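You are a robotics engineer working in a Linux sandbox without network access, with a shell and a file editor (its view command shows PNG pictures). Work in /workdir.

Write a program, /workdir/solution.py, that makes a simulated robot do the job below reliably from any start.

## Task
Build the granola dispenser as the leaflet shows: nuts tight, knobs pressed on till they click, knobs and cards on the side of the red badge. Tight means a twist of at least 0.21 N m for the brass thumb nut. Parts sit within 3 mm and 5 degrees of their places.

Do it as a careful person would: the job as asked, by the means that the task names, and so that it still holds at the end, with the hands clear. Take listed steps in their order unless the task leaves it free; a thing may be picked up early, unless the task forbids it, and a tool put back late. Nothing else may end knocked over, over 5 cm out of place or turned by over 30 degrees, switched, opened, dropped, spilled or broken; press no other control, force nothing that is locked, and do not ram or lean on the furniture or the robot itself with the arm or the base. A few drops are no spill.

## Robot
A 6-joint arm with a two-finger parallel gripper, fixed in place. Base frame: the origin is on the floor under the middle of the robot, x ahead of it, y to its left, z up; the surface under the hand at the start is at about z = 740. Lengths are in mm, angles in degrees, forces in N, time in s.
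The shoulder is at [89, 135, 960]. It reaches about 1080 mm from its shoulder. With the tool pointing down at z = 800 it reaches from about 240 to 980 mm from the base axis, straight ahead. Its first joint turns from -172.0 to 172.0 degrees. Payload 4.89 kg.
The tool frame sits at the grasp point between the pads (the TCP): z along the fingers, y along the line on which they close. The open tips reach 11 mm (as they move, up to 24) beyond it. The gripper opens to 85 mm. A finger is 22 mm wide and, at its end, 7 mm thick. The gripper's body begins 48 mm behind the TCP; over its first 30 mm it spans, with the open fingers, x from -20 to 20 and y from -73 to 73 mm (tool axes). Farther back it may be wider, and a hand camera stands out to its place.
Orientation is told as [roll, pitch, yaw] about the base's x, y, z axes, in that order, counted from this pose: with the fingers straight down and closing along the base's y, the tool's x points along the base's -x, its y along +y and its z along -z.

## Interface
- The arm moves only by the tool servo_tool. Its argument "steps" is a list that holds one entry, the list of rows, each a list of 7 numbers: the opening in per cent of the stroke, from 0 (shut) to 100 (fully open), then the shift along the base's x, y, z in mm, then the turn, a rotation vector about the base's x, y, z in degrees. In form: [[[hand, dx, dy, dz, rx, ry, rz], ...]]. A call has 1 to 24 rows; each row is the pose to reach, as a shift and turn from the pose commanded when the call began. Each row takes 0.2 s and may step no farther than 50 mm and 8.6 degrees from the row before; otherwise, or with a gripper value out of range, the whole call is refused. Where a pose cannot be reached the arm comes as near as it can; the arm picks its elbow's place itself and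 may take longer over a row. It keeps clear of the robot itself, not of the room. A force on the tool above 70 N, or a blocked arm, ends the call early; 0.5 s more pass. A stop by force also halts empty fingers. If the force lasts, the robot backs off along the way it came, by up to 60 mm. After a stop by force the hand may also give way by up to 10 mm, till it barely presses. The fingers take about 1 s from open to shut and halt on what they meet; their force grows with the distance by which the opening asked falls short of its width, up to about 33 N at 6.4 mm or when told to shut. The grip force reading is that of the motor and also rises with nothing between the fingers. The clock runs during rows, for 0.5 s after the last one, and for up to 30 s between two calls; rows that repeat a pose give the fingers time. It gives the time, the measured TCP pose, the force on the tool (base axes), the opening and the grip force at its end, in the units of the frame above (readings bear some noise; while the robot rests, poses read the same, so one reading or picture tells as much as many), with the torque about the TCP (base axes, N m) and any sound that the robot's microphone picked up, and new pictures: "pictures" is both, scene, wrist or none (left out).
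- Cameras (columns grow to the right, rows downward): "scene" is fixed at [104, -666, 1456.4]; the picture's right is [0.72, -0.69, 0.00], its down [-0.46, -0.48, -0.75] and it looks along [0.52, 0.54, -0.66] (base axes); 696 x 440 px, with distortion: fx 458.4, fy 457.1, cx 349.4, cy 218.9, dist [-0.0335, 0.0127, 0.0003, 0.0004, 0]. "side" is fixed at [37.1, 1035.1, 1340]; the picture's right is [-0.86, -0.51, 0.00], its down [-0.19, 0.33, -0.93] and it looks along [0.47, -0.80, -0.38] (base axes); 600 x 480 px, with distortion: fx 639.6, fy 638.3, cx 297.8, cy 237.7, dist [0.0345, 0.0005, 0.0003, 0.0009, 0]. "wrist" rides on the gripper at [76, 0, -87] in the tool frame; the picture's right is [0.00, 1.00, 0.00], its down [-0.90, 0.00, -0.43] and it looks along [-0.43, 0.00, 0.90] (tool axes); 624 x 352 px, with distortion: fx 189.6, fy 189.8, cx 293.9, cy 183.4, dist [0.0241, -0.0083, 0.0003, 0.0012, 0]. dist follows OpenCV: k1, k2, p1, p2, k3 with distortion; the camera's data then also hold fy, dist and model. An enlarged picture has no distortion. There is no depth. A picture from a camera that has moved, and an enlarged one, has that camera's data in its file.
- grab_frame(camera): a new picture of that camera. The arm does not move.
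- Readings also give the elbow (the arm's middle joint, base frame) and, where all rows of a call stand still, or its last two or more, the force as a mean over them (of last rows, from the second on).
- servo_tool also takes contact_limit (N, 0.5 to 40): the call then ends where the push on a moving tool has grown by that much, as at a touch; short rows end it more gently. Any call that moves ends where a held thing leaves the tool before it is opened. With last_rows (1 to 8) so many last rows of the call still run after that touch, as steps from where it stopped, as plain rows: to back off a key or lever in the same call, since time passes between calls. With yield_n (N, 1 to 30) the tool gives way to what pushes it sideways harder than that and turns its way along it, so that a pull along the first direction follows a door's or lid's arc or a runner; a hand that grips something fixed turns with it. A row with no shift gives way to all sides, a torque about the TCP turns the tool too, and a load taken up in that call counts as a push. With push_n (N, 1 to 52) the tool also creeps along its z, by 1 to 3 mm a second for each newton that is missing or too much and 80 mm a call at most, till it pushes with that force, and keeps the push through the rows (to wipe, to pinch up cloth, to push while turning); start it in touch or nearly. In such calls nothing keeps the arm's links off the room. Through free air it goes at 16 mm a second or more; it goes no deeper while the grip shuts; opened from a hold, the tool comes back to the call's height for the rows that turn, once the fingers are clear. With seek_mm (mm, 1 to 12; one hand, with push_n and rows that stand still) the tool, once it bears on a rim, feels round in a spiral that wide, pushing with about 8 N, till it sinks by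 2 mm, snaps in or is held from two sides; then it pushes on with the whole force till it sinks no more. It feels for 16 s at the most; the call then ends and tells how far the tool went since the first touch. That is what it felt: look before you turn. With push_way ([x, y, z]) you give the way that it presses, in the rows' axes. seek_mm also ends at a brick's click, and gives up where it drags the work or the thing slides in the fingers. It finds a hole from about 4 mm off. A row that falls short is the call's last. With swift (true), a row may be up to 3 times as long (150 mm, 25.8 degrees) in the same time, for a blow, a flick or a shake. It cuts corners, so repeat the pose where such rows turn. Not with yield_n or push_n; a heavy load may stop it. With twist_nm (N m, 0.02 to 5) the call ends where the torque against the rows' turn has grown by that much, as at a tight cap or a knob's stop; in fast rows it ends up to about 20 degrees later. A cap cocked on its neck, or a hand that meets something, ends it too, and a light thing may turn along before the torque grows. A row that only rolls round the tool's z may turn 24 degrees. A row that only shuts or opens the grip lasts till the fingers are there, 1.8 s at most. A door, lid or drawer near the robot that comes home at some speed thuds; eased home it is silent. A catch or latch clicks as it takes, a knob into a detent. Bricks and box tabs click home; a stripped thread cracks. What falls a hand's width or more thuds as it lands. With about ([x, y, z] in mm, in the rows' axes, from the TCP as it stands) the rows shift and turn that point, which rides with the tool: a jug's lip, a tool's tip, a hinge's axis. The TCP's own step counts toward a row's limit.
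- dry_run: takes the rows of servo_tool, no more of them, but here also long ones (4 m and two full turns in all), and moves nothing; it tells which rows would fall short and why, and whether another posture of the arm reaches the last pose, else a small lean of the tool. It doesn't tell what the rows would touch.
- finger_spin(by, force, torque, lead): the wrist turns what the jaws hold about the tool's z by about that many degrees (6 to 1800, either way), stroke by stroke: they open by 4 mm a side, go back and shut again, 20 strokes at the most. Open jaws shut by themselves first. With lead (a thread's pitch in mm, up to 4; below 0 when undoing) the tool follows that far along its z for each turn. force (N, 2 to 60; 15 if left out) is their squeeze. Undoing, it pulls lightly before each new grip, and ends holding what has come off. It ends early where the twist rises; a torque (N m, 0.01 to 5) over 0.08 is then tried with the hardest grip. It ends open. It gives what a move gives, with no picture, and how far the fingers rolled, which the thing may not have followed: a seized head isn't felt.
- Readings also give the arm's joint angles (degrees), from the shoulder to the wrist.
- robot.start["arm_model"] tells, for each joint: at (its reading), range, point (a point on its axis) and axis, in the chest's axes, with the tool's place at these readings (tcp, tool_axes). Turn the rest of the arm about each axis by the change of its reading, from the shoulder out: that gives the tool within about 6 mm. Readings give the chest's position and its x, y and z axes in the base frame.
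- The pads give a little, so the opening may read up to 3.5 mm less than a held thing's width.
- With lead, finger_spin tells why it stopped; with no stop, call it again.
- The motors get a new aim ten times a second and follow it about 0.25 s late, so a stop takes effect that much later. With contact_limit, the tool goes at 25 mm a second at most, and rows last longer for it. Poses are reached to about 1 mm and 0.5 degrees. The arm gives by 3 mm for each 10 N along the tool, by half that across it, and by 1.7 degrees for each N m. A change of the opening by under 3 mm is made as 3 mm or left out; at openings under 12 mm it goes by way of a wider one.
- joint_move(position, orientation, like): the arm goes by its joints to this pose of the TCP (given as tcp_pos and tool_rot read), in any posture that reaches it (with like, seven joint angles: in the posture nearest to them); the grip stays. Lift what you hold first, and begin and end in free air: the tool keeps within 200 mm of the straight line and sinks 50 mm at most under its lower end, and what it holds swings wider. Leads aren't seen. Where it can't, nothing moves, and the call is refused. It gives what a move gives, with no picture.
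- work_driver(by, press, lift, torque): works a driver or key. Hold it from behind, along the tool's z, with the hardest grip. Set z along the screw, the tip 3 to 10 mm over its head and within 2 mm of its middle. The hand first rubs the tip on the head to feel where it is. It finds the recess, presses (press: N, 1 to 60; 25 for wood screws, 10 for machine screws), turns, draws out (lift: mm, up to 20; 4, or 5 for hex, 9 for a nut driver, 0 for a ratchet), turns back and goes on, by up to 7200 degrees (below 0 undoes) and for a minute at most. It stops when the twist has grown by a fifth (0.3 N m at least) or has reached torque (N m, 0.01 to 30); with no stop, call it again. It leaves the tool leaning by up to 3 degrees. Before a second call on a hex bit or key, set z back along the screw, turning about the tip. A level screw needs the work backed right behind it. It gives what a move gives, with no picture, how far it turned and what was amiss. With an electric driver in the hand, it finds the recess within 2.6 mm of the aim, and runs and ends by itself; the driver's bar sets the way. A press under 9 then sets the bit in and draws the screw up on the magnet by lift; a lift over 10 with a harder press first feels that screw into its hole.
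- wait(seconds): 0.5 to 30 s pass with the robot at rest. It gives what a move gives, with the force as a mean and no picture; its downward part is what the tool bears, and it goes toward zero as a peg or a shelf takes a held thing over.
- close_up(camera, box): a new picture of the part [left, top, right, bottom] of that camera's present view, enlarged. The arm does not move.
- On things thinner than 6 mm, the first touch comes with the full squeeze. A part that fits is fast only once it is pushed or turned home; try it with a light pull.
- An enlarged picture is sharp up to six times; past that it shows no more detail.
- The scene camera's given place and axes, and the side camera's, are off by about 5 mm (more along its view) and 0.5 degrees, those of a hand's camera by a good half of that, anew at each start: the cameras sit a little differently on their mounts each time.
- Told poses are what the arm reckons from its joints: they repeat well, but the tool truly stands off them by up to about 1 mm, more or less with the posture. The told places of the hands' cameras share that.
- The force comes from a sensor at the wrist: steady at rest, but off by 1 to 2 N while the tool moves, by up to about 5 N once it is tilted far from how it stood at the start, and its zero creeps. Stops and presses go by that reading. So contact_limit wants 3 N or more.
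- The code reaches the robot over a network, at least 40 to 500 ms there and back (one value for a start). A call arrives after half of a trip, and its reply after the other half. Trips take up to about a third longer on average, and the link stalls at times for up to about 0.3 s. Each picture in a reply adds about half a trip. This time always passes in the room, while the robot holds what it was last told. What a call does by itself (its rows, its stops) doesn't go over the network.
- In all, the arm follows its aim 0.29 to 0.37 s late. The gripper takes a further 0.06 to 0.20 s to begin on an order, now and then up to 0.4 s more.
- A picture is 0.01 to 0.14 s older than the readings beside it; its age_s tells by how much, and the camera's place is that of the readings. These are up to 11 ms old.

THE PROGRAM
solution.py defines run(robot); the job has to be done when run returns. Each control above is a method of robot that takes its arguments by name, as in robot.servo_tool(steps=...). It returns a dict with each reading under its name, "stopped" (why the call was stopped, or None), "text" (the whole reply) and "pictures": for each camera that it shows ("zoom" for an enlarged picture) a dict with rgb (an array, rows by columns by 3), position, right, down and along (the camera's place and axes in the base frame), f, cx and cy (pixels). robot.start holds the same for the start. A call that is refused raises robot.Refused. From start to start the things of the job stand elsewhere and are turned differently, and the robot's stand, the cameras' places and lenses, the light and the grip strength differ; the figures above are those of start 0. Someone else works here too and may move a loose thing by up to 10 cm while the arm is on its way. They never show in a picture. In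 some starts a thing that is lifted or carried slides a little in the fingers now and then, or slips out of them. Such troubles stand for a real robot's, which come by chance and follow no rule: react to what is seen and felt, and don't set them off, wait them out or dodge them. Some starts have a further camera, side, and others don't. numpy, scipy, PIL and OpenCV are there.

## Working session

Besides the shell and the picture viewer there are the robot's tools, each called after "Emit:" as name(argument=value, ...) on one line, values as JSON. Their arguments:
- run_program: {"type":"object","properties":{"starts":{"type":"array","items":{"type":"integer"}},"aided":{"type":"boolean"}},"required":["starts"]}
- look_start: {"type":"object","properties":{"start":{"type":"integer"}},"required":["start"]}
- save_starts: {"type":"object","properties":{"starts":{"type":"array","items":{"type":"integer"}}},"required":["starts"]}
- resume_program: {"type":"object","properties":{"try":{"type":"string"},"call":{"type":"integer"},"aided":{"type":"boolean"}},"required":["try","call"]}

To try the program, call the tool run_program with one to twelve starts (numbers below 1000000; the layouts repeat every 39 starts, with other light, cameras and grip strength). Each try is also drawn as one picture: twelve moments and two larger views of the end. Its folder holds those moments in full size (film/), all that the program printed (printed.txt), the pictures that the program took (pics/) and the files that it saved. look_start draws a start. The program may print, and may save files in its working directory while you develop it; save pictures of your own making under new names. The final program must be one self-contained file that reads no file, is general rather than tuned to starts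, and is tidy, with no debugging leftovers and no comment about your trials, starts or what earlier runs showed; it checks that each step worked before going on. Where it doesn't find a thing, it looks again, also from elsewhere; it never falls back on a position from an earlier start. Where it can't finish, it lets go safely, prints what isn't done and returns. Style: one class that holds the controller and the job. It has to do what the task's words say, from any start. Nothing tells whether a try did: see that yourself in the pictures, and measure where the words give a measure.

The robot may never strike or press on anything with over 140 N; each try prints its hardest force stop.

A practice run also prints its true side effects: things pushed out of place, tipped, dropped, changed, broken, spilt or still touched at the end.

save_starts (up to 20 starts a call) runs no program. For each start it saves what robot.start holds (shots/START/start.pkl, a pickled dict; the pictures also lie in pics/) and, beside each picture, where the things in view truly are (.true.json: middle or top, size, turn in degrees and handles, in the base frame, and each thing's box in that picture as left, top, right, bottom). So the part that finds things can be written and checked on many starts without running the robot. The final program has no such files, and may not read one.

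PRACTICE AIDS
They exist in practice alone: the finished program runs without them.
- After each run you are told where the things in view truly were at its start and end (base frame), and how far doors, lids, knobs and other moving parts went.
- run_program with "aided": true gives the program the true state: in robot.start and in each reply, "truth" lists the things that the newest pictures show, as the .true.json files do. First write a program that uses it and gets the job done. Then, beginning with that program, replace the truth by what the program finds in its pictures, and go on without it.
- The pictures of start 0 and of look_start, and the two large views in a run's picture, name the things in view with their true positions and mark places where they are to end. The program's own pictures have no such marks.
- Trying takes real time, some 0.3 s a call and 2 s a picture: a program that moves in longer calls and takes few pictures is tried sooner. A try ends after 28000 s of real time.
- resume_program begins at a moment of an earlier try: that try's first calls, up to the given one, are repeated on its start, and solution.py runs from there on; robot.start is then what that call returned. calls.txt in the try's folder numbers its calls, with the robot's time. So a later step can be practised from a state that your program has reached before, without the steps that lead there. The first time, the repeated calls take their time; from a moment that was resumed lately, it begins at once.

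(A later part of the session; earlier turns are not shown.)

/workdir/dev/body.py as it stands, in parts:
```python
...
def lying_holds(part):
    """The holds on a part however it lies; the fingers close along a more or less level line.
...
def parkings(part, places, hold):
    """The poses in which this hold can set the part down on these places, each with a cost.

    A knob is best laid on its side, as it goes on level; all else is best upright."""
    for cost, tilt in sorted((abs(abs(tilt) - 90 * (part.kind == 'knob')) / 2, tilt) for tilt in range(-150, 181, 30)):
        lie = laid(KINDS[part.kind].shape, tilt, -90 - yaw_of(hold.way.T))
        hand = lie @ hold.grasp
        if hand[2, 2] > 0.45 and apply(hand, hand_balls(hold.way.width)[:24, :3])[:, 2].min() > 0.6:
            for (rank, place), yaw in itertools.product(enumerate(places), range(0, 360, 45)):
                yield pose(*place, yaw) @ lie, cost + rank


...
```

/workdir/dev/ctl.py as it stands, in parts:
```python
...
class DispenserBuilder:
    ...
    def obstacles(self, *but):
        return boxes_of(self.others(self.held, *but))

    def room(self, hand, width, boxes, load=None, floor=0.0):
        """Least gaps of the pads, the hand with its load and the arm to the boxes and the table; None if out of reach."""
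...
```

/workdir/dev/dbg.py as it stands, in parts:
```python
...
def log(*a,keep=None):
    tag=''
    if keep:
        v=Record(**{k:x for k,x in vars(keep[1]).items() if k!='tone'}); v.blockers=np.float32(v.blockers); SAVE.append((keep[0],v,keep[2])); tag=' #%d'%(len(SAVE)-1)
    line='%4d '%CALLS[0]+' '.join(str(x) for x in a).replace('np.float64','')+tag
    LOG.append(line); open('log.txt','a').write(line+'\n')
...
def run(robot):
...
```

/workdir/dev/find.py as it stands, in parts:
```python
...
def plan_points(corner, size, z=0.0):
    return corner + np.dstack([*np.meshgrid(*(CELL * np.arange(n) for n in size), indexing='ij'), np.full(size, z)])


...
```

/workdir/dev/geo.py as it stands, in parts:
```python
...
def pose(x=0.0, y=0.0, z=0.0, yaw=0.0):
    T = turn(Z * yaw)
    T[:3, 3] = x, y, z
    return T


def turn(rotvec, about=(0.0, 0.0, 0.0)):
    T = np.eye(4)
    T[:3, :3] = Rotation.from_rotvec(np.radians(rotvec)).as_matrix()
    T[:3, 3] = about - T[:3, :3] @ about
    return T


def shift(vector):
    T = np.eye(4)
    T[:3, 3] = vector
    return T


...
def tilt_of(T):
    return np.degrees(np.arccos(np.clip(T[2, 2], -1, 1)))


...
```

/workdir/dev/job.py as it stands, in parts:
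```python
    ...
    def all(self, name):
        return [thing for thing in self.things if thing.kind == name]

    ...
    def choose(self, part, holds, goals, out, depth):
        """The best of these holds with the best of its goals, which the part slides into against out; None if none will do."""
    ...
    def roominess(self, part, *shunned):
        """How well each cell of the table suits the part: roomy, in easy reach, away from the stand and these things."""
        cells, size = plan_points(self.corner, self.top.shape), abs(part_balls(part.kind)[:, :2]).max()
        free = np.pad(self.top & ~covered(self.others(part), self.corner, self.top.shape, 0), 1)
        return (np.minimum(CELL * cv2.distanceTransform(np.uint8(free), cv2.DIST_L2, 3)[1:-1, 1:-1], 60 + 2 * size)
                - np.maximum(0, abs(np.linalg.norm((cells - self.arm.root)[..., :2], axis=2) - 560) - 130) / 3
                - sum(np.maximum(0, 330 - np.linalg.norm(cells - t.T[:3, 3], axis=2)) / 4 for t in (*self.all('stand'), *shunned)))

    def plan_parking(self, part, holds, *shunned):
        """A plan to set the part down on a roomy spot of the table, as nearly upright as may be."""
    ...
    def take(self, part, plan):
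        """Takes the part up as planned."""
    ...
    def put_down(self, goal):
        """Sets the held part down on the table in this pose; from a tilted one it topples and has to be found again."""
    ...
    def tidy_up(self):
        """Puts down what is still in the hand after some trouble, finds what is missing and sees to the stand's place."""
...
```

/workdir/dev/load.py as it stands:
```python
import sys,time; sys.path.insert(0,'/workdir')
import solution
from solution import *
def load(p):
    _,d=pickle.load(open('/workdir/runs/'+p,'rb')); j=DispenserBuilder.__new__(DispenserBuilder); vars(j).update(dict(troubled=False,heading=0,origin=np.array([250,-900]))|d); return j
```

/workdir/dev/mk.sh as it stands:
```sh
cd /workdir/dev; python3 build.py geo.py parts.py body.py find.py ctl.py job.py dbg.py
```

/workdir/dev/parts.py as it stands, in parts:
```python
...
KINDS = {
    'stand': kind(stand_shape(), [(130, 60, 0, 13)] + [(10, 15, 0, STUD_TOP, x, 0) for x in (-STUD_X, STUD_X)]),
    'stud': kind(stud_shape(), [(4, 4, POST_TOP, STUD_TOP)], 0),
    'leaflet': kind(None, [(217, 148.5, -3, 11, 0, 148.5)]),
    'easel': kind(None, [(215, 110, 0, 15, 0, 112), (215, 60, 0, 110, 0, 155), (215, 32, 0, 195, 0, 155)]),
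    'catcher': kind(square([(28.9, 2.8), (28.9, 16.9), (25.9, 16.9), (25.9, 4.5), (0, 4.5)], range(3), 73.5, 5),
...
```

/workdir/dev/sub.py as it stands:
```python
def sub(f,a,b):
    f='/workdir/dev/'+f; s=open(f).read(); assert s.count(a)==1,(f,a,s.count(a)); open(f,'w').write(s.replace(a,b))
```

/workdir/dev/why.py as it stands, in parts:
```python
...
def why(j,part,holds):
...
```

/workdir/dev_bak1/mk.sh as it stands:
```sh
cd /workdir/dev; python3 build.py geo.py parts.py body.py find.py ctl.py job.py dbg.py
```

Emit:
resume_program(try="045_start66", call=504)

```text
start 66: the program ran to its end; ended at 1934 s after 257 calls; force stops 0; side effects: none; picture: runs/047_start66/film.png
truly, at the start (base frame, mm): crumb catcher middle [630.0, -7.0, 748.0], turned -92.0 degrees; wooden bridge middle [723.0, 4.0, 745.0], turned -88.0 degrees; dispenser chute middle [660.0, 367.0, 758.0], turned 176.0 degrees; wheel housing middle [780.0, 219.0, 770.0], turned 41.0 degrees; hopper seal middle [772.0, 405.0, 747.0], turned -139.0 degrees; clear hopper middle [934.0, 218.0, 792.0], turned -105.0 degrees; hopper lid middle [903.0, 354.0, 754.0], turned -147.0 degrees; paddle wheel middle [631.0, 203.0, 759.0], turned -79.0 degrees; orange granola card middle [680.0, -296.0, 771.0], turned -77.0 degrees; dispenser chute middle [769.0, -183.0, 758.0], turned -85.0 degrees; wheel housing middle [656.0, -428.0, 770.0], turned 157.0 degrees; hopper seal middle [1079.0, -228.0, 747.0], turned -48.0 degrees; clear hopper middle [922.0, -212.0, 792.0], turned 165.0 degrees; hopper lid middle [811.0, -371.0, 754.0], turned -88.0 degrees; paddle wheel middle [628.0, -189.0, 759.0], turned -94.0 degrees; teal muesli card middle [723.0, -286.0, 771.0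], turned -77.0 degrees
truly, at the end (base frame, mm): crumb catcher middle [846.0, 1.0, 759.0], turned -89.0 degrees; wooden bridge middle [846.0, 0.0, 843.0], turned -90.0 degrees; dispenser chute middle [845.0, 52.0, 844.0], turned 90.0 degrees; wheel housing middle [845.0, 51.0, 885.0], turned 90.0 degrees; hopper seal middle [845.0, 51.0, 917.0], turned 180.0 degrees; clear hopper middle [842.0, -51.0, 964.0], turned -90.0 degrees; hopper lid middle [845.0, 51.0, 1023.0], turned 180.0 degrees; paddle wheel middle [836.0, 52.0, 888.0], turned -90.0 degrees; orange granola card middle [797.0, 52.0, 1014.0], turned -90.0 degrees; dispenser chute middle [846.0, -52.0, 844.0], turned 180.0 degrees; wheel housing middle [846.0, -52.0, 885.0], turned 90.0 degrees; hopper seal middle [846.0, -51.0, 917.0], turned -90.0 degrees; clear hopper middle [841.0, 51.0, 964.0], turned -90.0 degrees; hopper lid middle [846.0, -52.0, 1023.0], turned -90.0 degrees; paddle wheel middle [837.0, -52.0, 888.0], turned -90.0 degrees; teal muesli card middle [798.0, -51.0, 1014.0], turned -91.0 degrees
The dispenser is built.
```

```bash
cd /workdir/dev && grep -E 'TAKE|DRAG|dragged|TROUBLE|confirm|look for' ../runs/047_start66/log.txt | cut -c1-170 | head -14; cat > f3.py <<'E'
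from why import *
j=load('046_start66/ck_tr697.pkl'); p=[t for t in j.all('lid') if t.doubtful][0]; p.doubtful=False; p.shape=KINDS['lid'].shape; p.T=shift([717.37,283.07,768.57])@turn(np.array([148.28,101.03,-2.33]))
H=[h for h in lying_holds(p) if tilt_of(p.T@h.grasp)>50]; print(why(j,p,H)); 
for h in H:
    if h.cost<22:
        pl=j.plan_parking(p,[h]); print(pl and (round(h.cost,1),round(tilt_of(pl.goal)),round(pl.total,1), np.round(j.room(p.T@h.meet,16,j.obstacles(p)),1)),end=' ')
E
python3 f3.py | sed 's/np.float64//g' | cut -c1-900
```

```text
 504 look for hopper [920.28 211.1  868.48] r[   0.05    0.47 -106.04]
 523    confirm hopper 3 [922.99 182.58 756.06] r[-45.15  37.47 -73.21] #0
 523 DRAG hopper [973.   220.07 882.9 ] r[  3.93 -14.65  29.83] [-112.76   41.04    0.  ]
 527    dragged [860.2 261.3 869.4] r[  3.97 -14.75  29.92] [0.9 0.3 0.1]
 528 look for hopper [810.19 223.81 756.06] r[-45.15  37.47 -73.21]
 549    confirm hopper 4 [910.78 163.69 755.82] r[-49.67  26.91 -52.3 ] #1
 549 DRAG hopper [943.41 210.16 882.75] r[ -3.93 -14.65 -29.83] [-112.76   41.04    0.  ]
 553    dragged [830.7 250.9 867.5] r[ -4.02 -14.63 -29.84] [0.6 0.6 0.3]
 554 look for hopper [798.07 204.43 755.82] r[-49.67  26.91 -52.3 ]
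 575    confirm hopper 4 [926.57 150.88 756.07] r[-50.98  22.92 -44.92] #2
 575 DRAG hopper [989.49 160.45 883.04] r[  0. -15.  -0.] [-112.76   41.04    0.  ]
 579    dragged [876.8 201.1 877.6] r[ -0.1  -15.3   -0.01] [ 0.9 -0.2  3.8]
 580 look for hopper [813.88 191.54 756.07] r[-50.98  22.92 -44.92]
 601    confirm hopper 4 [812.9  191.99 755.76] r[-51.    23.6  -45.88] #3
Counter({(3, 'ok'): 11, (3, 'reach0'): 8, (3, 'hand-table0'): 6, (3, 'arm-hopper0'): 4, (3, 'reach1'): 3})
None ((19.7), 90, (70.3), array([21.6, 28.3, 49.3])) None None None ((20.3), 90, (73.4), array([22.6, 29.3, 23.3])) None None None None None ((19.7), 90, (70.3), array([22.1, 28.8, 60.8])) None None None ((20.3), 90, (71.5), array([20.5, 27.2, 25.1])) 
```

```bash
cd /workdir/dev && python3 - <<'E'
from sub import sub
sub('body.py','''    for cost, tilt in sorted((abs(abs(tilt) - 90 * (part.kind == 'knob')) / 2, tilt) for tilt in range(-150, 181, 30)):
''','''    for off, tilt in sorted((abs(abs(tilt) - 90 * (part.kind == 'knob')), tilt) for tilt in range(-165, 181, 15)):
''')
sub('body.py','''                yield pose(*place, yaw) @ lie, cost + rank''','''                yield pose(*place, yaw) @ lie, off / 2 + 15 * (off > 80) + rank''')
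E
sh mk.sh; time python3 f2.py | sed -n 2p | cut -c1-200; cat > EXP.py <<'E'
j.prepare=lambda:0
for p in [t for t in j.all('lid')][:2]:
    best=None
    holds=[h for h in lying_holds(p) if h.way.width>20 and 40<tilt_of(p.T@h.grasp)]
    cells=plan_points(j.corner,j.top.shape); m=j.roominess(p); place=cells.reshape(-1,3)[m.argmax()]
    pl=j.choose(p,holds,lambda h:((T,0) for T,c in parkings(p,[place],h) if tilt_of(T)>100),Z,0)
    log('EXP',pl and tilt_of(pl.goal))
    if pl:
        j.take(p,pl); j.put_down(pl.goal); j.tidy_up()
j.run()
E
echo 045_start65/ck_lid-1.pkl > RESUME; grep 'checkpoint lid -1' ../runs/045_start65/log.txt
```

```text
('[ -9.85  39.9  -18.97] r[-165.36    0.     71.12]', np.float64(45.00123814740416), np.float64(75.0), np.float64(63.75404066102807), np.float64(5.654800757630493))
 584 checkpoint lid -1
real	0m14.584s
user	0m14.723s
sys	0m0.057s
```

Emit:
resume_program(try="045_start65", call=584)

```text
start 65: the program ran to its end; ended at 2077 s after 231 calls; force stops 0; side effects: none; picture: runs/048_start65/film.png
truly, at the start (base frame, mm): crumb catcher middle [579.0, -122.0, 748.0], turned -91.0 degrees; wooden bridge middle [677.0, -159.0, 745.0], turned -87.0 degrees; dispenser chute middle [691.0, 124.0, 758.0], turned 178.0 degrees; wheel housing middle [604.0, 133.0, 770.0], turned -38.0 degrees; hopper seal middle [733.0, 270.0, 747.0], turned 7.0 degrees; clear hopper middle [879.0, 77.0, 792.0], turned 143.0 degrees; hopper lid middle [861.0, 226.0, 754.0], turned -31.0 degrees; paddle wheel middle [686.0, 50.0, 759.0], turned -99.0 degrees; orange granola card middle [541.0, -535.0, 771.0], turned -105.0 degrees; dispenser chute middle [788.0, -375.0, 758.0], turned 111.0 degrees; wheel housing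 middle [991.0, -525.0, 770.0], turned -72.0 degrees; hopper seal middle [710.0, -471.0, 747.0], turned -12.0 degrees; clear hopper middle [1015.0, -401.0, 792.0], turned -127.0 degrees; hopper lid middle [856.0, -491.0, 754.0], turned 112.0 degrees; paddle wheel middle [591.0, -340.0, 759.0], turned -87.0 degrees; teal muesli card middle [584.0, -546.0, 771.0], turned -105.0 degrees
truly, at the end (base frame, mm): crumb catcher middle [795.0, -150.0, 759.0], turned -90.0 degrees; wooden bridge middle [795.0, -151.0, 843.0], turned -90.0 degrees; dispenser chute middle [795.0, -98.0, 844.0], turned 90.0 degrees; wheel housing middle [796.0, -98.0, 885.0], turned -90.0 degrees; hopper seal middle [796.0, -99.0, 917.0], turned 0.0 degrees; clear hopper middle [792.0, -99.0, 964.0], turned -90.0 degrees; hopper lid middle [796.0, -99.0, 1023.0], turned 90.0 degrees; paddle wheel middle [785.0, -99.0, 888.0], turned -90.0 degrees; orange granola card middle [748.0, -99.0, 1014.0], turned -89.0 degrees; dispenser chute middle [795.0, -203.0, 844.0], turned 90.0 degrees; wheel housing middle [795.0, -204.0, 885.0], turned -90.0 degrees; hopper seal middle [795.0, -203.0, 917.0], turned 90.0 degrees; clear hopper middle [791.0, -204.0, 964.0], turned -90.0 degrees; hopper lid middle [794.0, -204.0, 1023.0], turned -180.0 degrees; paddle wheel middle [784.0, -203.0, 888.0], turned -90.0 degrees; teal muesli card middle [746.0, -204.0, 1014.0], turned -89.0 degrees
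The dispenser is built.
```

```bash
cd /workdir/dev && grep -E 'EXP|TAKE|DRAG|dragged|TROUBLE|confirm|look for|grip' ../runs/048_start65/log.txt | cut -c1-170 | head -40
```

```text
 584 EXP 105.00000000000001
 584 TAKE lid [860.53 225.2  739.96] r[ 0.    0.   58.95] lean 45 -> 60 to tilt 105 [653.75 143.75] cost 14.8  width 23.8 t 1514.5
 593    grip 23.5 32.2 [ 1.  -0.4 -0.8]
 604 look for lid [654.08 143.66 795.85] r[ 31.38 116.52  79.95]
 626    confirm lid 4 [661.94 142.49 769.33] r[-166.38  -67.94   -1.16] #6
 626 EXP 105.00000000000001
 626 TAKE lid [ 856.07 -492.13  739.96] r[ 0.    0.   21.46] lean 45 -> 60 to tilt 105 [ 650.92 -381.58] cost 15.2  width 23.8 t 1610.7
 636    grip 23.5 31.4 [ 0.3 -0.8 -1.3]
 647 look for lid [ 651.01 -381.75  802.59] r[109.79 -14.49 -51.8 ]
 671    confirm lid 4 [ 650.74 -374.65  769.52] r[163.32  74.93  -0.  ] #13
 671 TAKE lid [661.94 142.49 769.33] r[-166.38  -67.94   -1.16] lean 45 -> 61 to tilt 75 [667.31 157.31] cost 62.9 PARK width 3 t 1722.6
 681    grip 3.2 27.6 [0.5 1.7 0.7]
 692 look for lid [667.19 157.   781.93] r[  85.38   35.45 -111.61]
 713    confirm lid 4 [663.71 155.25 739.77] r[-0.07 -0.11 66.21] #20
 713 TAKE lid [ 650.74 -374.65  769.52] r[163.32  74.93  -0.  ] lean 45 -> 60 to tilt 75 [ 637.89 -394.61] cost 62.8 PARK width 3 t 1834.4
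 722    grip 3.2 27.4 [ 0.4 -1.1 -1.7]
 733 look for lid [ 638.49 -394.81  782.35] r[-71.04  29.31 -38.39]
 756    confirm lid 4 [ 639.47 -392.79  739.63] r[-0.17  0.04 25.56] #27
 762 TAKE lid [663.71 155.25 739.96] r[ 0.    0.   66.21] lean 0 -> 0 to tilt 0 [796.78 -99.24] cost 0.9 PARK width 23.8 t 1967.7
 770    grip 24.0 32.1 [-1.   1.1 -0.2]
 791 TAKE lid [ 639.47 -392.79  739.96] r[ 0.    0.   25.56] lean 0 -> 0 to tilt 0 [ 794.96 -204.06] cost 0.9 PARK width 23.8 t 2027.4
 799    grip 23.5 31.9 [-0.6  1.  -0.1]
```

```bash
cd /workdir/dev && rm -f RESUME EXP.py DROP; sh mk.sh; cat > verdict.py <<'E'
E
rm verdict.py; ls ../runs/045_start59 | grep -v ck_ | tr '\n' ' '
```

```text
calls.txt film film.png log.txt pics printed.txt save.pkl solution.py trace.txt 
```

Emit:
run_program(starts=[29,30,31,32,33,34,35,36,37,38])

```text
start 29: the program ran to its end; ended at 1536 s after 582 calls; force stops 0; side effects: none; picture: runs/049_start29/film.png
truly, at the start (base frame, mm): crumb catcher middle [508.0, -77.0, 748.0], turned -93.0 degrees; wooden bridge middle [631.0, -114.0, 745.0], turned -91.0 degrees; dispenser chute middle [676.0, 109.0, 758.0], turned -76.0 degrees; wheel housing middle [655.0, 231.0, 770.0], turned -114.0 degrees; hopper seal middle [749.0, 319.0, 747.0], turned 9.0 degrees; clear hopper middle [799.0, 112.0, 792.0], turned -88.0 degrees; hopper lid middle [804.0, 223.0, 754.0], turned -93.0 degrees; paddle wheel middle [528.0, 78.0, 759.0], turned -91.0 degrees; orange granola card middle [495.0, -391.0, 771.0], turned -104.0 degrees; dispenser chute middle [662.0, -339.0, 758.0], turned -74.0 degrees; wheel housing middle [597.0, -547.0, 770.0], turned 160.0 degrees; hopper seal middle [663.0, -448.0, 747.0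], turned -152.0 degrees; clear hopper middle [948.0, -234.0, 792.0], turned 164.0 degrees; hopper lid middle [804.0, -465.0, 754.0], turned 51.0 degrees; paddle wheel middle [519.0, -254.0, 759.0], turned -111.0 degrees; teal muesli card middle [538.0, -402.0, 771.0], turned -104.0 degrees
truly, at the end (base frame, mm): crumb catcher middle [744.0, -100.0, 759.0], turned -90.0 degrees; wooden bridge middle [744.0, -99.0, 843.0], turned -90.0 degrees; dispenser chute middle [745.0, -48.0, 844.0], turned 180.0 degrees; wheel housing middle [745.0, -48.0, 885.0], turned -90.0 degrees; hopper seal middle [745.0, -49.0, 917.0], turned 0.0 degrees; clear hopper middle [741.0, -49.0, 964.0], turned -90.0 degrees; hopper lid middle [744.0, -50.0, 1023.0], turned -90.0 degrees; paddle wheel middle [735.0, -48.0, 888.0], turned -90.0 degrees; orange granola card middle [697.0, -49.0, 1014.0], turned -89.0 degrees; dispenser chute middle [744.0, -151.0, 844.0], turned -90.0 degrees; wheel housing middle [743.0, -151.0, 885.0], turned 90.0 degrees; hopper seal middle [744.0, -151.0, 917.0], turned -90.0 degrees; clear hopper middle [740.0, -151.0, 964.0], turned -91.0 degrees; hopper lid middle [743.0, -152.0, 1023.0], turned 89.0 degrees; paddle wheel middle [734.0, -151.0, 888.0], turned -90.0 degrees; teal muesli card middle [696.0, -150.0, 1014.0], turned -91.0 degrees
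The dispenser is built.

start 30: the program ran to its end; ended at 1493 s after 655 calls; force stops 0; side effects: none; picture: runs/049_start30/film.png
truly, at the start (base frame, mm): crumb catcher middle [619.0, 10.0, 748.0], turned -92.0 degrees; wooden bridge middle [716.0, -22.0, 745.0], turned -90.0 degrees; dispenser chute middle [674.0, 415.0, 758.0], turned 70.0 degrees; wheel housing middle [764.0, 227.0, 770.0], turned 3.0 degrees; hopper seal middle [792.0, 380.0, 747.0], turned 17.0 degrees; clear hopper middle [897.0, 207.0, 792.0], turned -77.0 degrees; hopper lid middle [927.0, 352.0, 754.0], turned -56.0 degrees; paddle wheel middle [615.0, 189.0, 759.0], turned -98.0 degrees; orange granola card middle [652.0, -321.0, 771.0], turned -123.0 degrees; dispenser chute middle [761.0, -208.0, 758.0], turned -81.0 degrees; wheel housing middle [1049.0, -118.0, 770.0], turned -162.0 degrees; hopper seal middle [803.0, -482.0, 747.0], turned -3.0 degrees; clear hopper middle [867.0, -214.0, 792.0], turned -99.0 degrees; hopper lid middle [1072.0, -261.0, 754.0], turned 23.0 degrees; paddle wheel middle [662.0, -216.0, 759.0], turned -56.0 degrees; teal muesli card middle [689.0, -345.0, 771.0], turned -123.0 degrees
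truly, at the end (base frame, mm): crumb catcher middle [845.0, 0.0, 759.0], turned -90.0 degrees; wooden bridge middle [845.0, 1.0, 843.0], turned -90.0 degrees; dispenser chute middle [846.0, 53.0, 844.0], turned 0.0 degrees; wheel housing middle [846.0, 52.0, 885.0], turned -90.0 degrees; hopper seal middle [845.0, 53.0, 917.0], turned 0.0 degrees; clear hopper middle [841.0, 53.0, 964.0], turned -89.0 degrees; hopper lid middle [845.0, 52.0, 1023.0], turned -89.0 degrees; paddle wheel middle [832.0, 53.0, 888.0], turned -90.0 degrees; orange granola card middle [797.0, 52.0, 1014.0], turned -89.0 degrees; dispenser chute middle [846.0, -52.0, 844.0], turned 180.0 degrees; wheel housing middle [845.0, -52.0, 885.0], turned -90.0 degrees; hopper seal middle [845.0, -52.0, 917.0], turned 90.0 degrees; clear hopper middle [841.0, -52.0, 964.0], turned -90.0 degrees; hopper lid middle [844.0, -53.0, 1023.0], turned 0.0 degrees; paddle wheel middle [832.0, -52.0, 888.0], turned -91.0 degrees; teal muesli card middle [796.0, -53.0, 1014.0], turned -90.0 degrees
While fitting the seal: the seal is not seen in its place.
The dispenser is built.

start 31: the program ran to its end; ended at 814 s after 271 calls; force stops 0; side effects: none; picture: runs/049_start31/film.png
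truly, at the start (base frame, mm): crumb catcher middle [502.0, -31.0, 748.0], turned -97.0 degrees; wooden bridge middle [613.0, -15.0, 745.0], turned -82.0 degrees; dispenser chute middle [525.0, 303.0, 758.0], turned -99.0 degrees; wheel housing middle [660.0, 207.0, 770.0], turned -172.0 degrees; hopper seal middle [613.0, 430.0, 747.0], turned 74.0 degrees; clear hopper middle [793.0, 256.0, 792.0], turned -141.0 degrees; hopper lid middle [808.0, 407.0, 754.0], turned 89.0 degrees; paddle wheel middle [543.0, 176.0, 759.0], turned -59.0 degrees; orange granola card middle [513.0, -405.0, 771.0], turned -116.0 degrees; dispenser chute middle [962.0, -292.0, 758.0], turned -158.0 degrees; wheel housing middle [659.0, -303.0, 770.0], turned 156.0 degrees; hopper seal middle [848.0, -498.0, 747.0], turned -131.0 degrees; clear hopper middle [772.0, -210.0, 792.0], turned 167.0 degrees; hopper lid middle [773.0, -344.0, 754.0], turned -87.0 degrees; paddle wheel middle [628.0, -196.0, 759.0], turned -103.0 degrees; teal muesli card middle [553.0, -424.0, 771.0], turned -116.0 degrees
truly, at the end (base frame, mm): crumb catcher middle [744.0, 0.0, 759.0], turned -90.0 degrees; wooden bridge middle [745.0, 0.0, 843.0], turned -90.0 degrees; dispenser chute middle [745.0, 52.0, 844.0], turned -180.0 degrees; wheel housing middle [660.0, 207.0, 770.0], turned -172.0 degrees; hopper seal middle [613.0, 430.0, 747.0], turned 74.0 degrees; clear hopper middle [793.0, 256.0, 792.0], turned -141.0 degrees; hopper lid middle [808.0, 407.0, 754.0], turned 89.0 degrees; paddle wheel middle [543.0, 176.0, 759.0], turned -59.0 degrees; orange granola card middle [513.0, -405.0, 771.0], turned -116.0 degrees; dispenser chute middle [1111.0, -328.0, 758.0], turned -50.0 degrees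; wheel housing middle [659.0, -303.0, 770.0], turned 156.0 degrees; hopper seal middle [848.0, -498.0, 747.0], turned -131.0 degrees; clear hopper middle [772.0, -210.0, 792.0], turned 167.0 degrees; hopper lid middle [773.0, -344.0, 754.0], turned -87.0 degrees; paddle wheel middle [628.0, -196.0, 759.0], turned -103.0 degrees; teal muesli card middle [553.0, -424.0, 771.0], turned -116.0 degrees
While fitting the nut: the nut slipped out of the fingers.
While fitting the chute: the chute slipped out of the fingers.
Stopped: the chute is out of reach.
Not done: right chute, left housing, right housing, left wheel, right wheel, left knob, right knob, left seal, right seal, left hopper, right hopper, left card, right card, left lid, right lid.

start 32: the program ran to its end; ended at 1848 s after 752 calls; force stops 0; side effects: none; picture: runs/049_start32/film.png
truly, at the start (base frame, mm): crumb catcher middle [610.0, -194.0, 748.0], turned -93.0 degrees; wooden bridge middle [717.0, -148.0, 745.0], turned -91.0 degrees; dispenser chute middle [778.0, 30.0, 758.0], turned -87.0 degrees; wheel housing middle [723.0, 141.0, 770.0], turned -168.0 degrees; hopper seal middle [711.0, 288.0, 747.0], turned -13.0 degrees; clear hopper middle [891.0, 67.0, 792.0], turned -91.0 degrees; hopper lid middle [821.0, 261.0, 754.0], turned 4.0 degrees; paddle wheel middle [662.0, 59.0, 759.0], turned -104.0 degrees; orange granola card middle [640.0, -581.0, 771.0], turned -102.0 degrees; dispenser chute middle [701.0, -442.0, 758.0], turned 98.0 degrees; wheel housing middle [1011.0, -391.0, 770.0], turned -111.0 degrees; hopper seal middle [863.0, -673.0, 747.0], turned 153.0 degrees; clear hopper middle [869.0, -374.0, 792.0], turned -86.0 degrees; hopper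 lid middle [948.0, -523.0, 754.0], turned -83.0 degrees; paddle wheel middle [711.0, -327.0, 759.0], turned -102.0 degrees; teal muesli card middle [683.0, -590.0, 771.0], turned -102.0 degrees
truly, at the end (base frame, mm): crumb catcher middle [846.0, -150.0, 759.0], turned -89.0 degrees; wooden bridge middle [845.0, -149.0, 843.0], turned -90.0 degrees; dispenser chute middle [845.0, -97.0, 844.0], turned -180.0 degrees; wheel housing middle [845.0, -97.0, 885.0], turned 90.0 degrees; hopper seal middle [845.0, -97.0, 917.0], turned 0.0 degrees; clear hopper middle [840.0, -200.0, 964.0], turned -90.0 degrees; hopper lid middle [846.0, -96.0, 1023.0], turned 0.0 degrees; paddle wheel middle [836.0, -97.0, 888.0], turned -90.0 degrees; orange granola card middle [797.0, -96.0, 1014.0], turned -91.0 degrees; dispenser chute middle [844.0, -201.0, 844.0], turned 90.0 degrees; wheel housing middle [844.0, -200.0, 885.0], turned -90.0 degrees; hopper seal middle [844.0, -200.0, 917.0], turned 180.0 degrees; clear hopper middle [842.0, -96.0, 964.0], turned -90.0 degrees; hopper lid middle [844.0, -200.0, 1023.0], turned -90.0 degrees; paddle wheel middle [834.0, -201.0, 888.0], turned -91.0 degrees; teal muesli card middle [795.0, -200.0, 1014.0], turned -90.0 degrees
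While fitting the seal: the seal slipped out of the fingers.
While fitting the hopper: the hopper slipped out of the fingers.
The dispenser is built.

start 33: the program ran to its end; ended at 1952 s after 718 calls; force stops 0; side effects: none; picture: runs/049_start33/film.png
truly, at the start (base frame, mm): crumb catcher middle [520.0, 12.0, 748.0], turned 93.0 degrees; wooden bridge middle [616.0, 19.0, 745.0], turned -87.0 degrees; dispenser chute middle [667.0, 237.0, 758.0], turned 23.0 degrees; wheel housing middle [511.0, 268.0, 770.0], turned -97.0 degrees; hopper seal middle [495.0, 418.0, 747.0], turned 95.0 degrees; clear hopper middle [790.0, 232.0, 792.0], turned -90.0 degrees; hopper lid middle [770.0, 391.0, 754.0], turned 25.0 degrees; paddle wheel middle [557.0, 195.0, 759.0], turned -93.0 degrees; orange granola card middle [523.0, -429.0, 771.0], turned -86.0 degrees; dispenser chute middle [647.0, -189.0, 758.0], turned -96.0 degrees; wheel housing middle [821.0, -365.0, 770.0], turned -114.0 degrees; hopper seal middle [713.0, -280.0, 747.0], turned -94.0 degrees; clear hopper middle [921.0, -179.0, 792.0], turned -15.0 degrees; hopper lid middle [665.0, -445.0, 754.0], turned 31.0 degrees; paddle wheel middle [536.0, -208.0, 759.0], turned -69.0 degrees; teal muesli card middle [566.0, -426.0, 771.0], turned -86.0 degrees
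truly, at the end (base frame, mm): crumb catcher middle [745.0, -2.0, 759.0], turned 90.0 degrees; wooden bridge middle [745.0, 0.0, 843.0], turned -90.0 degrees; dispenser chute middle [746.0, 52.0, 844.0], turned -90.0 degrees; wheel housing middle [746.0, 52.0, 885.0], turned -90.0 degrees; hopper seal middle [746.0, 53.0, 917.0], turned 90.0 degrees; clear hopper middle [742.0, 53.0, 964.0], turned -90.0 degrees; hopper lid middle [746.0, 53.0, 1023.0], turned 0.0 degrees; paddle wheel middle [736.0, 52.0, 888.0], turned -90.0 degrees; orange granola card middle [698.0, 53.0, 1014.0], turned -90.0 degrees; dispenser chute middle [746.0, -52.0, 844.0], turned 180.0 degrees; wheel housing middle [747.0, -52.0, 885.0], turned -90.0 degrees; hopper seal middle [746.0, -52.0, 917.0], turned 0.0 degrees; clear hopper middle [742.0, -52.0, 964.0], turned -90.0 degrees; hopper lid middle [746.0, -52.0, 1023.0], turned 90.0 degrees; paddle wheel middle [736.0, -51.0, 888.0], turned -90.0 degrees; teal muesli card middle [697.0, -51.0, 1014.0], turned -91.0 degrees
While fitting the knob: the knob slipped out of the fingers.
While fitting the hopper: the hopper slipped out of the fingers.
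While fitting the hopper: the hopper could not be picked up.
The dispenser is built.

start 34: the program ran to its end; ended at 1632 s after 597 calls; force stops 0; side effects: none; picture: runs/049_start34/film.png
truly, at the start (base frame, mm): crumb catcher middle [508.0, -53.0, 748.0], turned -85.0 degrees; wooden bridge middle [608.0, -49.0, 745.0], turned -89.0 degrees; dispenser chute middle [902.0, -125.0, 758.0], turned 74.0 degrees; wheel housing middle [603.0, 389.0, 770.0], turned -88.0 degrees; hopper seal middle [670.0, 307.0, 747.0], turned -93.0 degrees; clear hopper middle [703.0, 169.0, 792.0], turned -89.0 degrees; hopper lid middle [782.0, 291.0, 754.0], turned -77.0 degrees; paddle wheel middle [574.0, 130.0, 759.0], turned -87.0 degrees; orange granola card middle [552.0, -383.0, 771.0], turned -87.0 degrees; dispenser chute middle [619.0, -493.0, 758.0], turned -19.0 degrees; wheel housing middle [749.0, -511.0, 770.0], turned 159.0 degrees; hopper seal middle [887.0, -263.0, 747.0], turned -81.0 degrees; clear hopper middle [744.0, -268.0, 792.0], turned 178.0 degrees; hopper lid middle [765.0, -406.0, 754.0], turned -84.0 degrees; paddle wheel middle [530.0, -243.0, 759.0], turned -61.0 degrees; teal muesli card middle [596.0, -380.0, 771.0], turned -87.0 degrees
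truly, at the end (base frame, mm): crumb catcher middle [746.0, -50.0, 759.0], turned -90.0 degrees; wooden bridge middle [745.0, -50.0, 843.0], turned -90.0 degrees; dispenser chute middle [745.0, 3.0, 844.0], turned 0.0 degrees; wheel housing middle [745.0, 2.0, 885.0], turned -90.0 degrees; hopper seal middle [744.0, 3.0, 917.0], turned -90.0 degrees; clear hopper middle [740.0, 3.0, 964.0], turned -90.0 degrees; hopper lid middle [745.0, 3.0, 1023.0], turned -90.0 degrees; paddle wheel middle [733.0, 3.0, 888.0], turned -91.0 degrees; orange granola card middle [695.0, 3.0, 1014.0], turned -90.0 degrees; dispenser chute middle [745.0, -102.0, 844.0], turned -91.0 degrees; wheel housing middle [745.0, -103.0, 885.0], turned 89.0 degrees; hopper seal middle [745.0, -102.0, 917.0], turned -1.0 degrees; clear hopper middle [741.0, -102.0, 964.0], turned -91.0 degrees; hopper lid middle [745.0, -102.0, 1023.0], turned -91.0 degrees; paddle wheel middle [734.0, -103.0, 888.0], turned -91.0 degrees; teal muesli card middle [697.0, -100.0, 1014.0], turned -92.0 degrees
The dispenser is built.

start 35: the program ran to its end; ended at 1628 s after 629 calls; force stops 0; side effects: none; picture: runs/049_start35/film.png
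truly, at the start (base frame, mm): crumb catcher middle [604.0, -44.0, 748.0], turned 105.0 degrees; wooden bridge middle [718.0, -74.0, 745.0], turned -92.0 degrees; dispenser chute middle [735.0, 133.0, 758.0], turned -70.0 degrees; wheel housing middle [613.0, 384.0, 770.0], turned 86.0 degrees; hopper seal middle [748.0, 310.0, 747.0], turned -84.0 degrees; clear hopper middle [872.0, 164.0, 792.0], turned 139.0 degrees; hopper lid middle [887.0, 318.0, 754.0], turned -131.0 degrees; paddle wheel middle [618.0, 108.0, 759.0], turned -91.0 degrees; orange granola card middle [609.0, -429.0, 771.0], turned -98.0 degrees; dispenser chute middle [812.0, -284.0, 758.0], turned -86.0 degrees; wheel housing middle [921.0, -491.0, 770.0], turned 113.0 degrees; hopper seal middle [821.0, -369.0, 747.0], turned -13.0 degrees; clear hopper middle [939.0, -272.0, 792.0], turned -88.0 degrees; hopper lid middle [961.0, -385.0, 754.0], turned -90.0 degrees; paddle wheel middle [719.0, -287.0, 759.0], turned -89.0 degrees; teal muesli card middle [653.0, -435.0, 771.0], turned -98.0 degrees
truly, at the end (base frame, mm): crumb catcher middle [846.0, -50.0, 759.0], turned 90.0 degrees; wooden bridge middle [845.0, -50.0, 843.0], turned -90.0 degrees; dispenser chute middle [846.0, 1.0, 844.0], turned 180.0 degrees; wheel housing middle [846.0, 1.0, 885.0], turned 90.0 degrees; hopper seal middle [846.0, 1.0, 917.0], turned -90.0 degrees; clear hopper middle [842.0, 1.0, 964.0], turned -89.0 degrees; hopper lid middle [846.0, 0.0, 1023.0], turned -179.0 degrees; paddle wheel middle [835.0, 2.0, 888.0], turned -89.0 degrees; orange granola card middle [797.0, 0.0, 1014.0], turned -89.0 degrees; dispenser chute middle [845.0, -103.0, 844.0], turned -180.0 degrees; wheel housing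 middle [844.0, -103.0, 885.0], turned 90.0 degrees; hopper seal middle [844.0, -103.0, 917.0], turned 0.0 degrees; clear hopper middle [839.0, -104.0, 964.0], turned -90.0 degrees; hopper lid middle [843.0, -104.0, 1023.0], turned -90.0 degrees; paddle wheel middle [834.0, -103.0, 888.0], turned -90.0 degrees; teal muesli card middle [794.0, -104.0, 1014.0], turned -90.0 degrees
The dispenser is built.

start 36: the program ran to its end; ended at 1543 s after 616 calls; force stops 0; side effects: none; picture: runs/049_start36/film.png
truly, at the start (base frame, mm): crumb catcher middle [573.0, -80.0, 748.0], turned -90.0 degrees; wooden bridge middle [669.0, -93.0, 745.0], turned -85.0 degrees; dispenser chute middle [556.0, 173.0, 758.0], turned 76.0 degrees; wheel housing middle [647.0, 164.0, 770.0], turned -69.0 degrees; hopper seal middle [709.0, 306.0, 747.0], turned 137.0 degrees; clear hopper middle [814.0, 162.0, 792.0], turned -95.0 degrees; hopper lid middle [834.0, 276.0, 754.0], turned 178.0 degrees; paddle wheel middle [616.0, 87.0, 759.0], turned -88.0 degrees; orange granola card middle [670.0, -386.0, 771.0], turned -96.0 degrees; dispenser chute middle [703.0, -295.0, 758.0], turned -91.0 degrees; wheel housing middle [592.0, -592.0, 770.0], turned 1.0 degrees; hopper seal middle [890.0, -562.0, 747.0], turned 119.0 degrees; clear hopper middle [822.0, -301.0, 792.0], turned -87.0 degrees; hopper lid middle [891.0, -442.0, 754.0], turned 5.0 degrees; paddle wheel middle [595.0, -283.0, 759.0], turned -87.0 degrees; teal muesli card middle [713.0, -391.0, 771.0], turned -96.0 degrees
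truly, at the end (base frame, mm): crumb catcher middle [796.0, -101.0, 759.0], turned -90.0 degrees; wooden bridge middle [796.0, -100.0, 843.0], turned -90.0 degrees; dispenser chute middle [797.0, -48.0, 844.0], turned 0.0 degrees; wheel housing middle [797.0, -49.0, 885.0], turned -90.0 degrees; hopper seal middle [796.0, -50.0, 917.0], turned 90.0 degrees; clear hopper middle [792.0, -49.0, 964.0], turned -90.0 degrees; hopper lid middle [795.0, -50.0, 1023.0], turned -180.0 degrees; paddle wheel middle [785.0, -49.0, 888.0], turned -90.0 degrees; orange granola card middle [747.0, -51.0, 1014.0], turned -89.0 degrees; dispenser chute middle [796.0, -153.0, 844.0], turned 180.0 degrees; wheel housing middle [796.0, -153.0, 885.0], turned 90.0 degrees; hopper seal middle [795.0, -153.0, 917.0], turned 180.0 degrees; clear hopper middle [791.0, -153.0, 964.0], turned -90.0 degrees; hopper lid middle [794.0, -153.0, 1023.0], turned 0.0 degrees; paddle wheel middle [785.0, -153.0, 888.0], turned -90.0 degrees; teal muesli card middle [747.0, -153.0, 1014.0], turned -90.0 degrees
While fitting the nut: the nut could not be picked up.
The dispenser is built.

start 37: the program ran to its end; ended at 1944 s after 752 calls; force stops 0; side effects: none; picture: runs/049_start37/film.png
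truly, at the start (base frame, mm): crumb catcher middle [525.0, -176.0, 748.0], turned -93.0 degrees; wooden bridge middle [622.0, -145.0, 745.0], turned -88.0 degrees; dispenser chute middle [656.0, 69.0, 758.0], turned -78.0 degrees; wheel housing middle [663.0, 167.0, 770.0], turned -79.0 degrees; hopper seal middle [671.0, 271.0, 747.0], turned 178.0 degrees; clear hopper middle [764.0, 61.0, 792.0], turned -78.0 degrees; hopper lid middle [799.0, 252.0, 754.0], turned 131.0 degrees; paddle wheel middle [556.0, 34.0, 759.0], turned -94.0 degrees; orange granola card middle [484.0, -530.0, 771.0], turned -93.0 degrees; dispenser chute middle [526.0, -369.0, 758.0], turned 145.0 degrees; wheel housing middle [881.0, -443.0, 770.0], turned 33.0 degrees; hopper seal middle [806.0, -582.0, 747.0], turned -109.0 degrees; clear hopper middle [635.0, -522.0, 792.0], turned 32.0 degrees; hopper lid middle [764.0, -479.0, 754.0], turned -90.0 degrees; paddle wheel middle [655.0, -392.0, 759.0], turned -92.0 degrees; teal muesli card middle [528.0, -532.0, 771.0], turned -93.0 degrees
truly, at the end (base frame, mm): crumb catcher middle [745.0, -150.0, 759.0], turned -89.0 degrees; wooden bridge middle [745.0, -150.0, 843.0], turned -90.0 degrees; dispenser chute middle [746.0, -98.0, 844.0], turned -180.0 degrees; wheel housing middle [746.0, -98.0, 885.0], turned -89.0 degrees; hopper seal middle [746.0, -98.0, 917.0], turned -180.0 degrees; clear hopper middle [742.0, -98.0, 964.0], turned -90.0 degrees; hopper lid middle [746.0, -98.0, 1023.0], turned 90.0 degrees; paddle wheel middle [735.0, -98.0, 888.0], turned -89.0 degrees; orange granola card middle [698.0, -98.0, 1014.0], turned -90.0 degrees; dispenser chute middle [746.0, -202.0, 844.0], turned -90.0 degrees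; wheel housing middle [747.0, -202.0, 885.0], turned 90.0 degrees; hopper seal middle [747.0, -202.0, 917.0], turned 90.0 degrees; clear hopper middle [743.0, -202.0, 964.0], turned -90.0 degrees; hopper lid middle [747.0, -202.0, 1023.0], turned -90.0 degrees; paddle wheel middle [736.0, -202.0, 888.0], turned -90.0 degrees; teal muesli card middle [699.0, -203.0, 1014.0], turned -90.0 degrees
While fitting the catcher: the catcher could not be picked up.
While fitting the chute: the chute slipped out of the fingers.
While fitting the chute: the chute could not be picked up.
The dispenser is built.

start 38: the program ran to its end; ended at 2471 s after 910 calls; force stops 0; side effects: none; picture: runs/049_start38/film.png
truly, at the start (base frame, mm): crumb catcher middle [607.0, -42.0, 748.0], turned -85.0 degrees; wooden bridge middle [711.0, -72.0, 745.0], turned -89.0 degrees; dispenser chute middle [753.0, 162.0, 758.0], turned -76.0 degrees; wheel housing middle [630.0, 219.0, 770.0], turned 29.0 degrees; hopper seal middle [771.0, 391.0, 747.0], turned 64.0 degrees; clear hopper middle [899.0, 164.0, 792.0], turned 23.0 degrees; hopper lid middle [889.0, 307.0, 754.0], turned 106.0 degrees; paddle wheel middle [647.0, 139.0, 759.0], turned -86.0 degrees; orange granola card middle [655.0, -432.0, 771.0], turned -78.0 degrees; dispenser chute middle [642.0, -257.0, 758.0], turned 44.0 degrees; wheel housing middle [765.0, -384.0, 770.0], turned -94.0 degrees; hopper seal middle [646.0, -528.0, 747.0], turned -99.0 degrees; clear hopper middle [911.0, -266.0, 792.0], turned -79.0 degrees; hopper lid middle [916.0, -435.0, 754.0], turned 121.0 degrees; paddle wheel middle [777.0, -279.0, 759.0], turned -106.0 degrees; teal muesli card middle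 [698.0, -423.0, 771.0], turned -78.0 degrees
truly, at the end (base frame, mm): crumb catcher middle [845.0, -50.0, 759.0], turned -91.0 degrees; wooden bridge middle [844.0, -51.0, 843.0], turned -90.0 degrees; dispenser chute middle [843.0, 1.0, 844.0], turned -180.0 degrees; wheel housing middle [843.0, 0.0, 885.0], turned -89.0 degrees; hopper seal middle [843.0, -1.0, 917.0], turned 1.0 degrees; clear hopper middle [839.0, -1.0, 964.0], turned -89.0 degrees; hopper lid middle [843.0, -2.0, 1023.0], turned 91.0 degrees; paddle wheel middle [833.0, 0.0, 888.0], turned -89.0 degrees; orange granola card middle [794.0, -2.0, 1014.0], turned -170.0 degrees; dispenser chute middle [844.0, -103.0, 844.0], turned 0.0 degrees; wheel housing middle [844.0, -103.0, 885.0], turned -89.0 degrees; hopper seal middle [844.0, -103.0, 917.0], turned 0.0 degrees; clear hopper middle [840.0, -104.0, 964.0], turned -90.0 degrees; hopper lid middle [844.0, -104.0, 1023.0], turned 90.0 degrees; paddle wheel middle [835.0, -103.0, 888.0], turned -89.0 degrees; teal muesli card middle [796.0, -104.0, 1014.0], turned -89.0 degrees
While fitting the bridge: the bridge slipped out of the fingers.
While fitting the bridge: the bridge could not be picked up.
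While fitting the housing: the housing slipped out of the fingers.
While fitting the card: the card slipped out of the fingers.
The dispenser is built.
```

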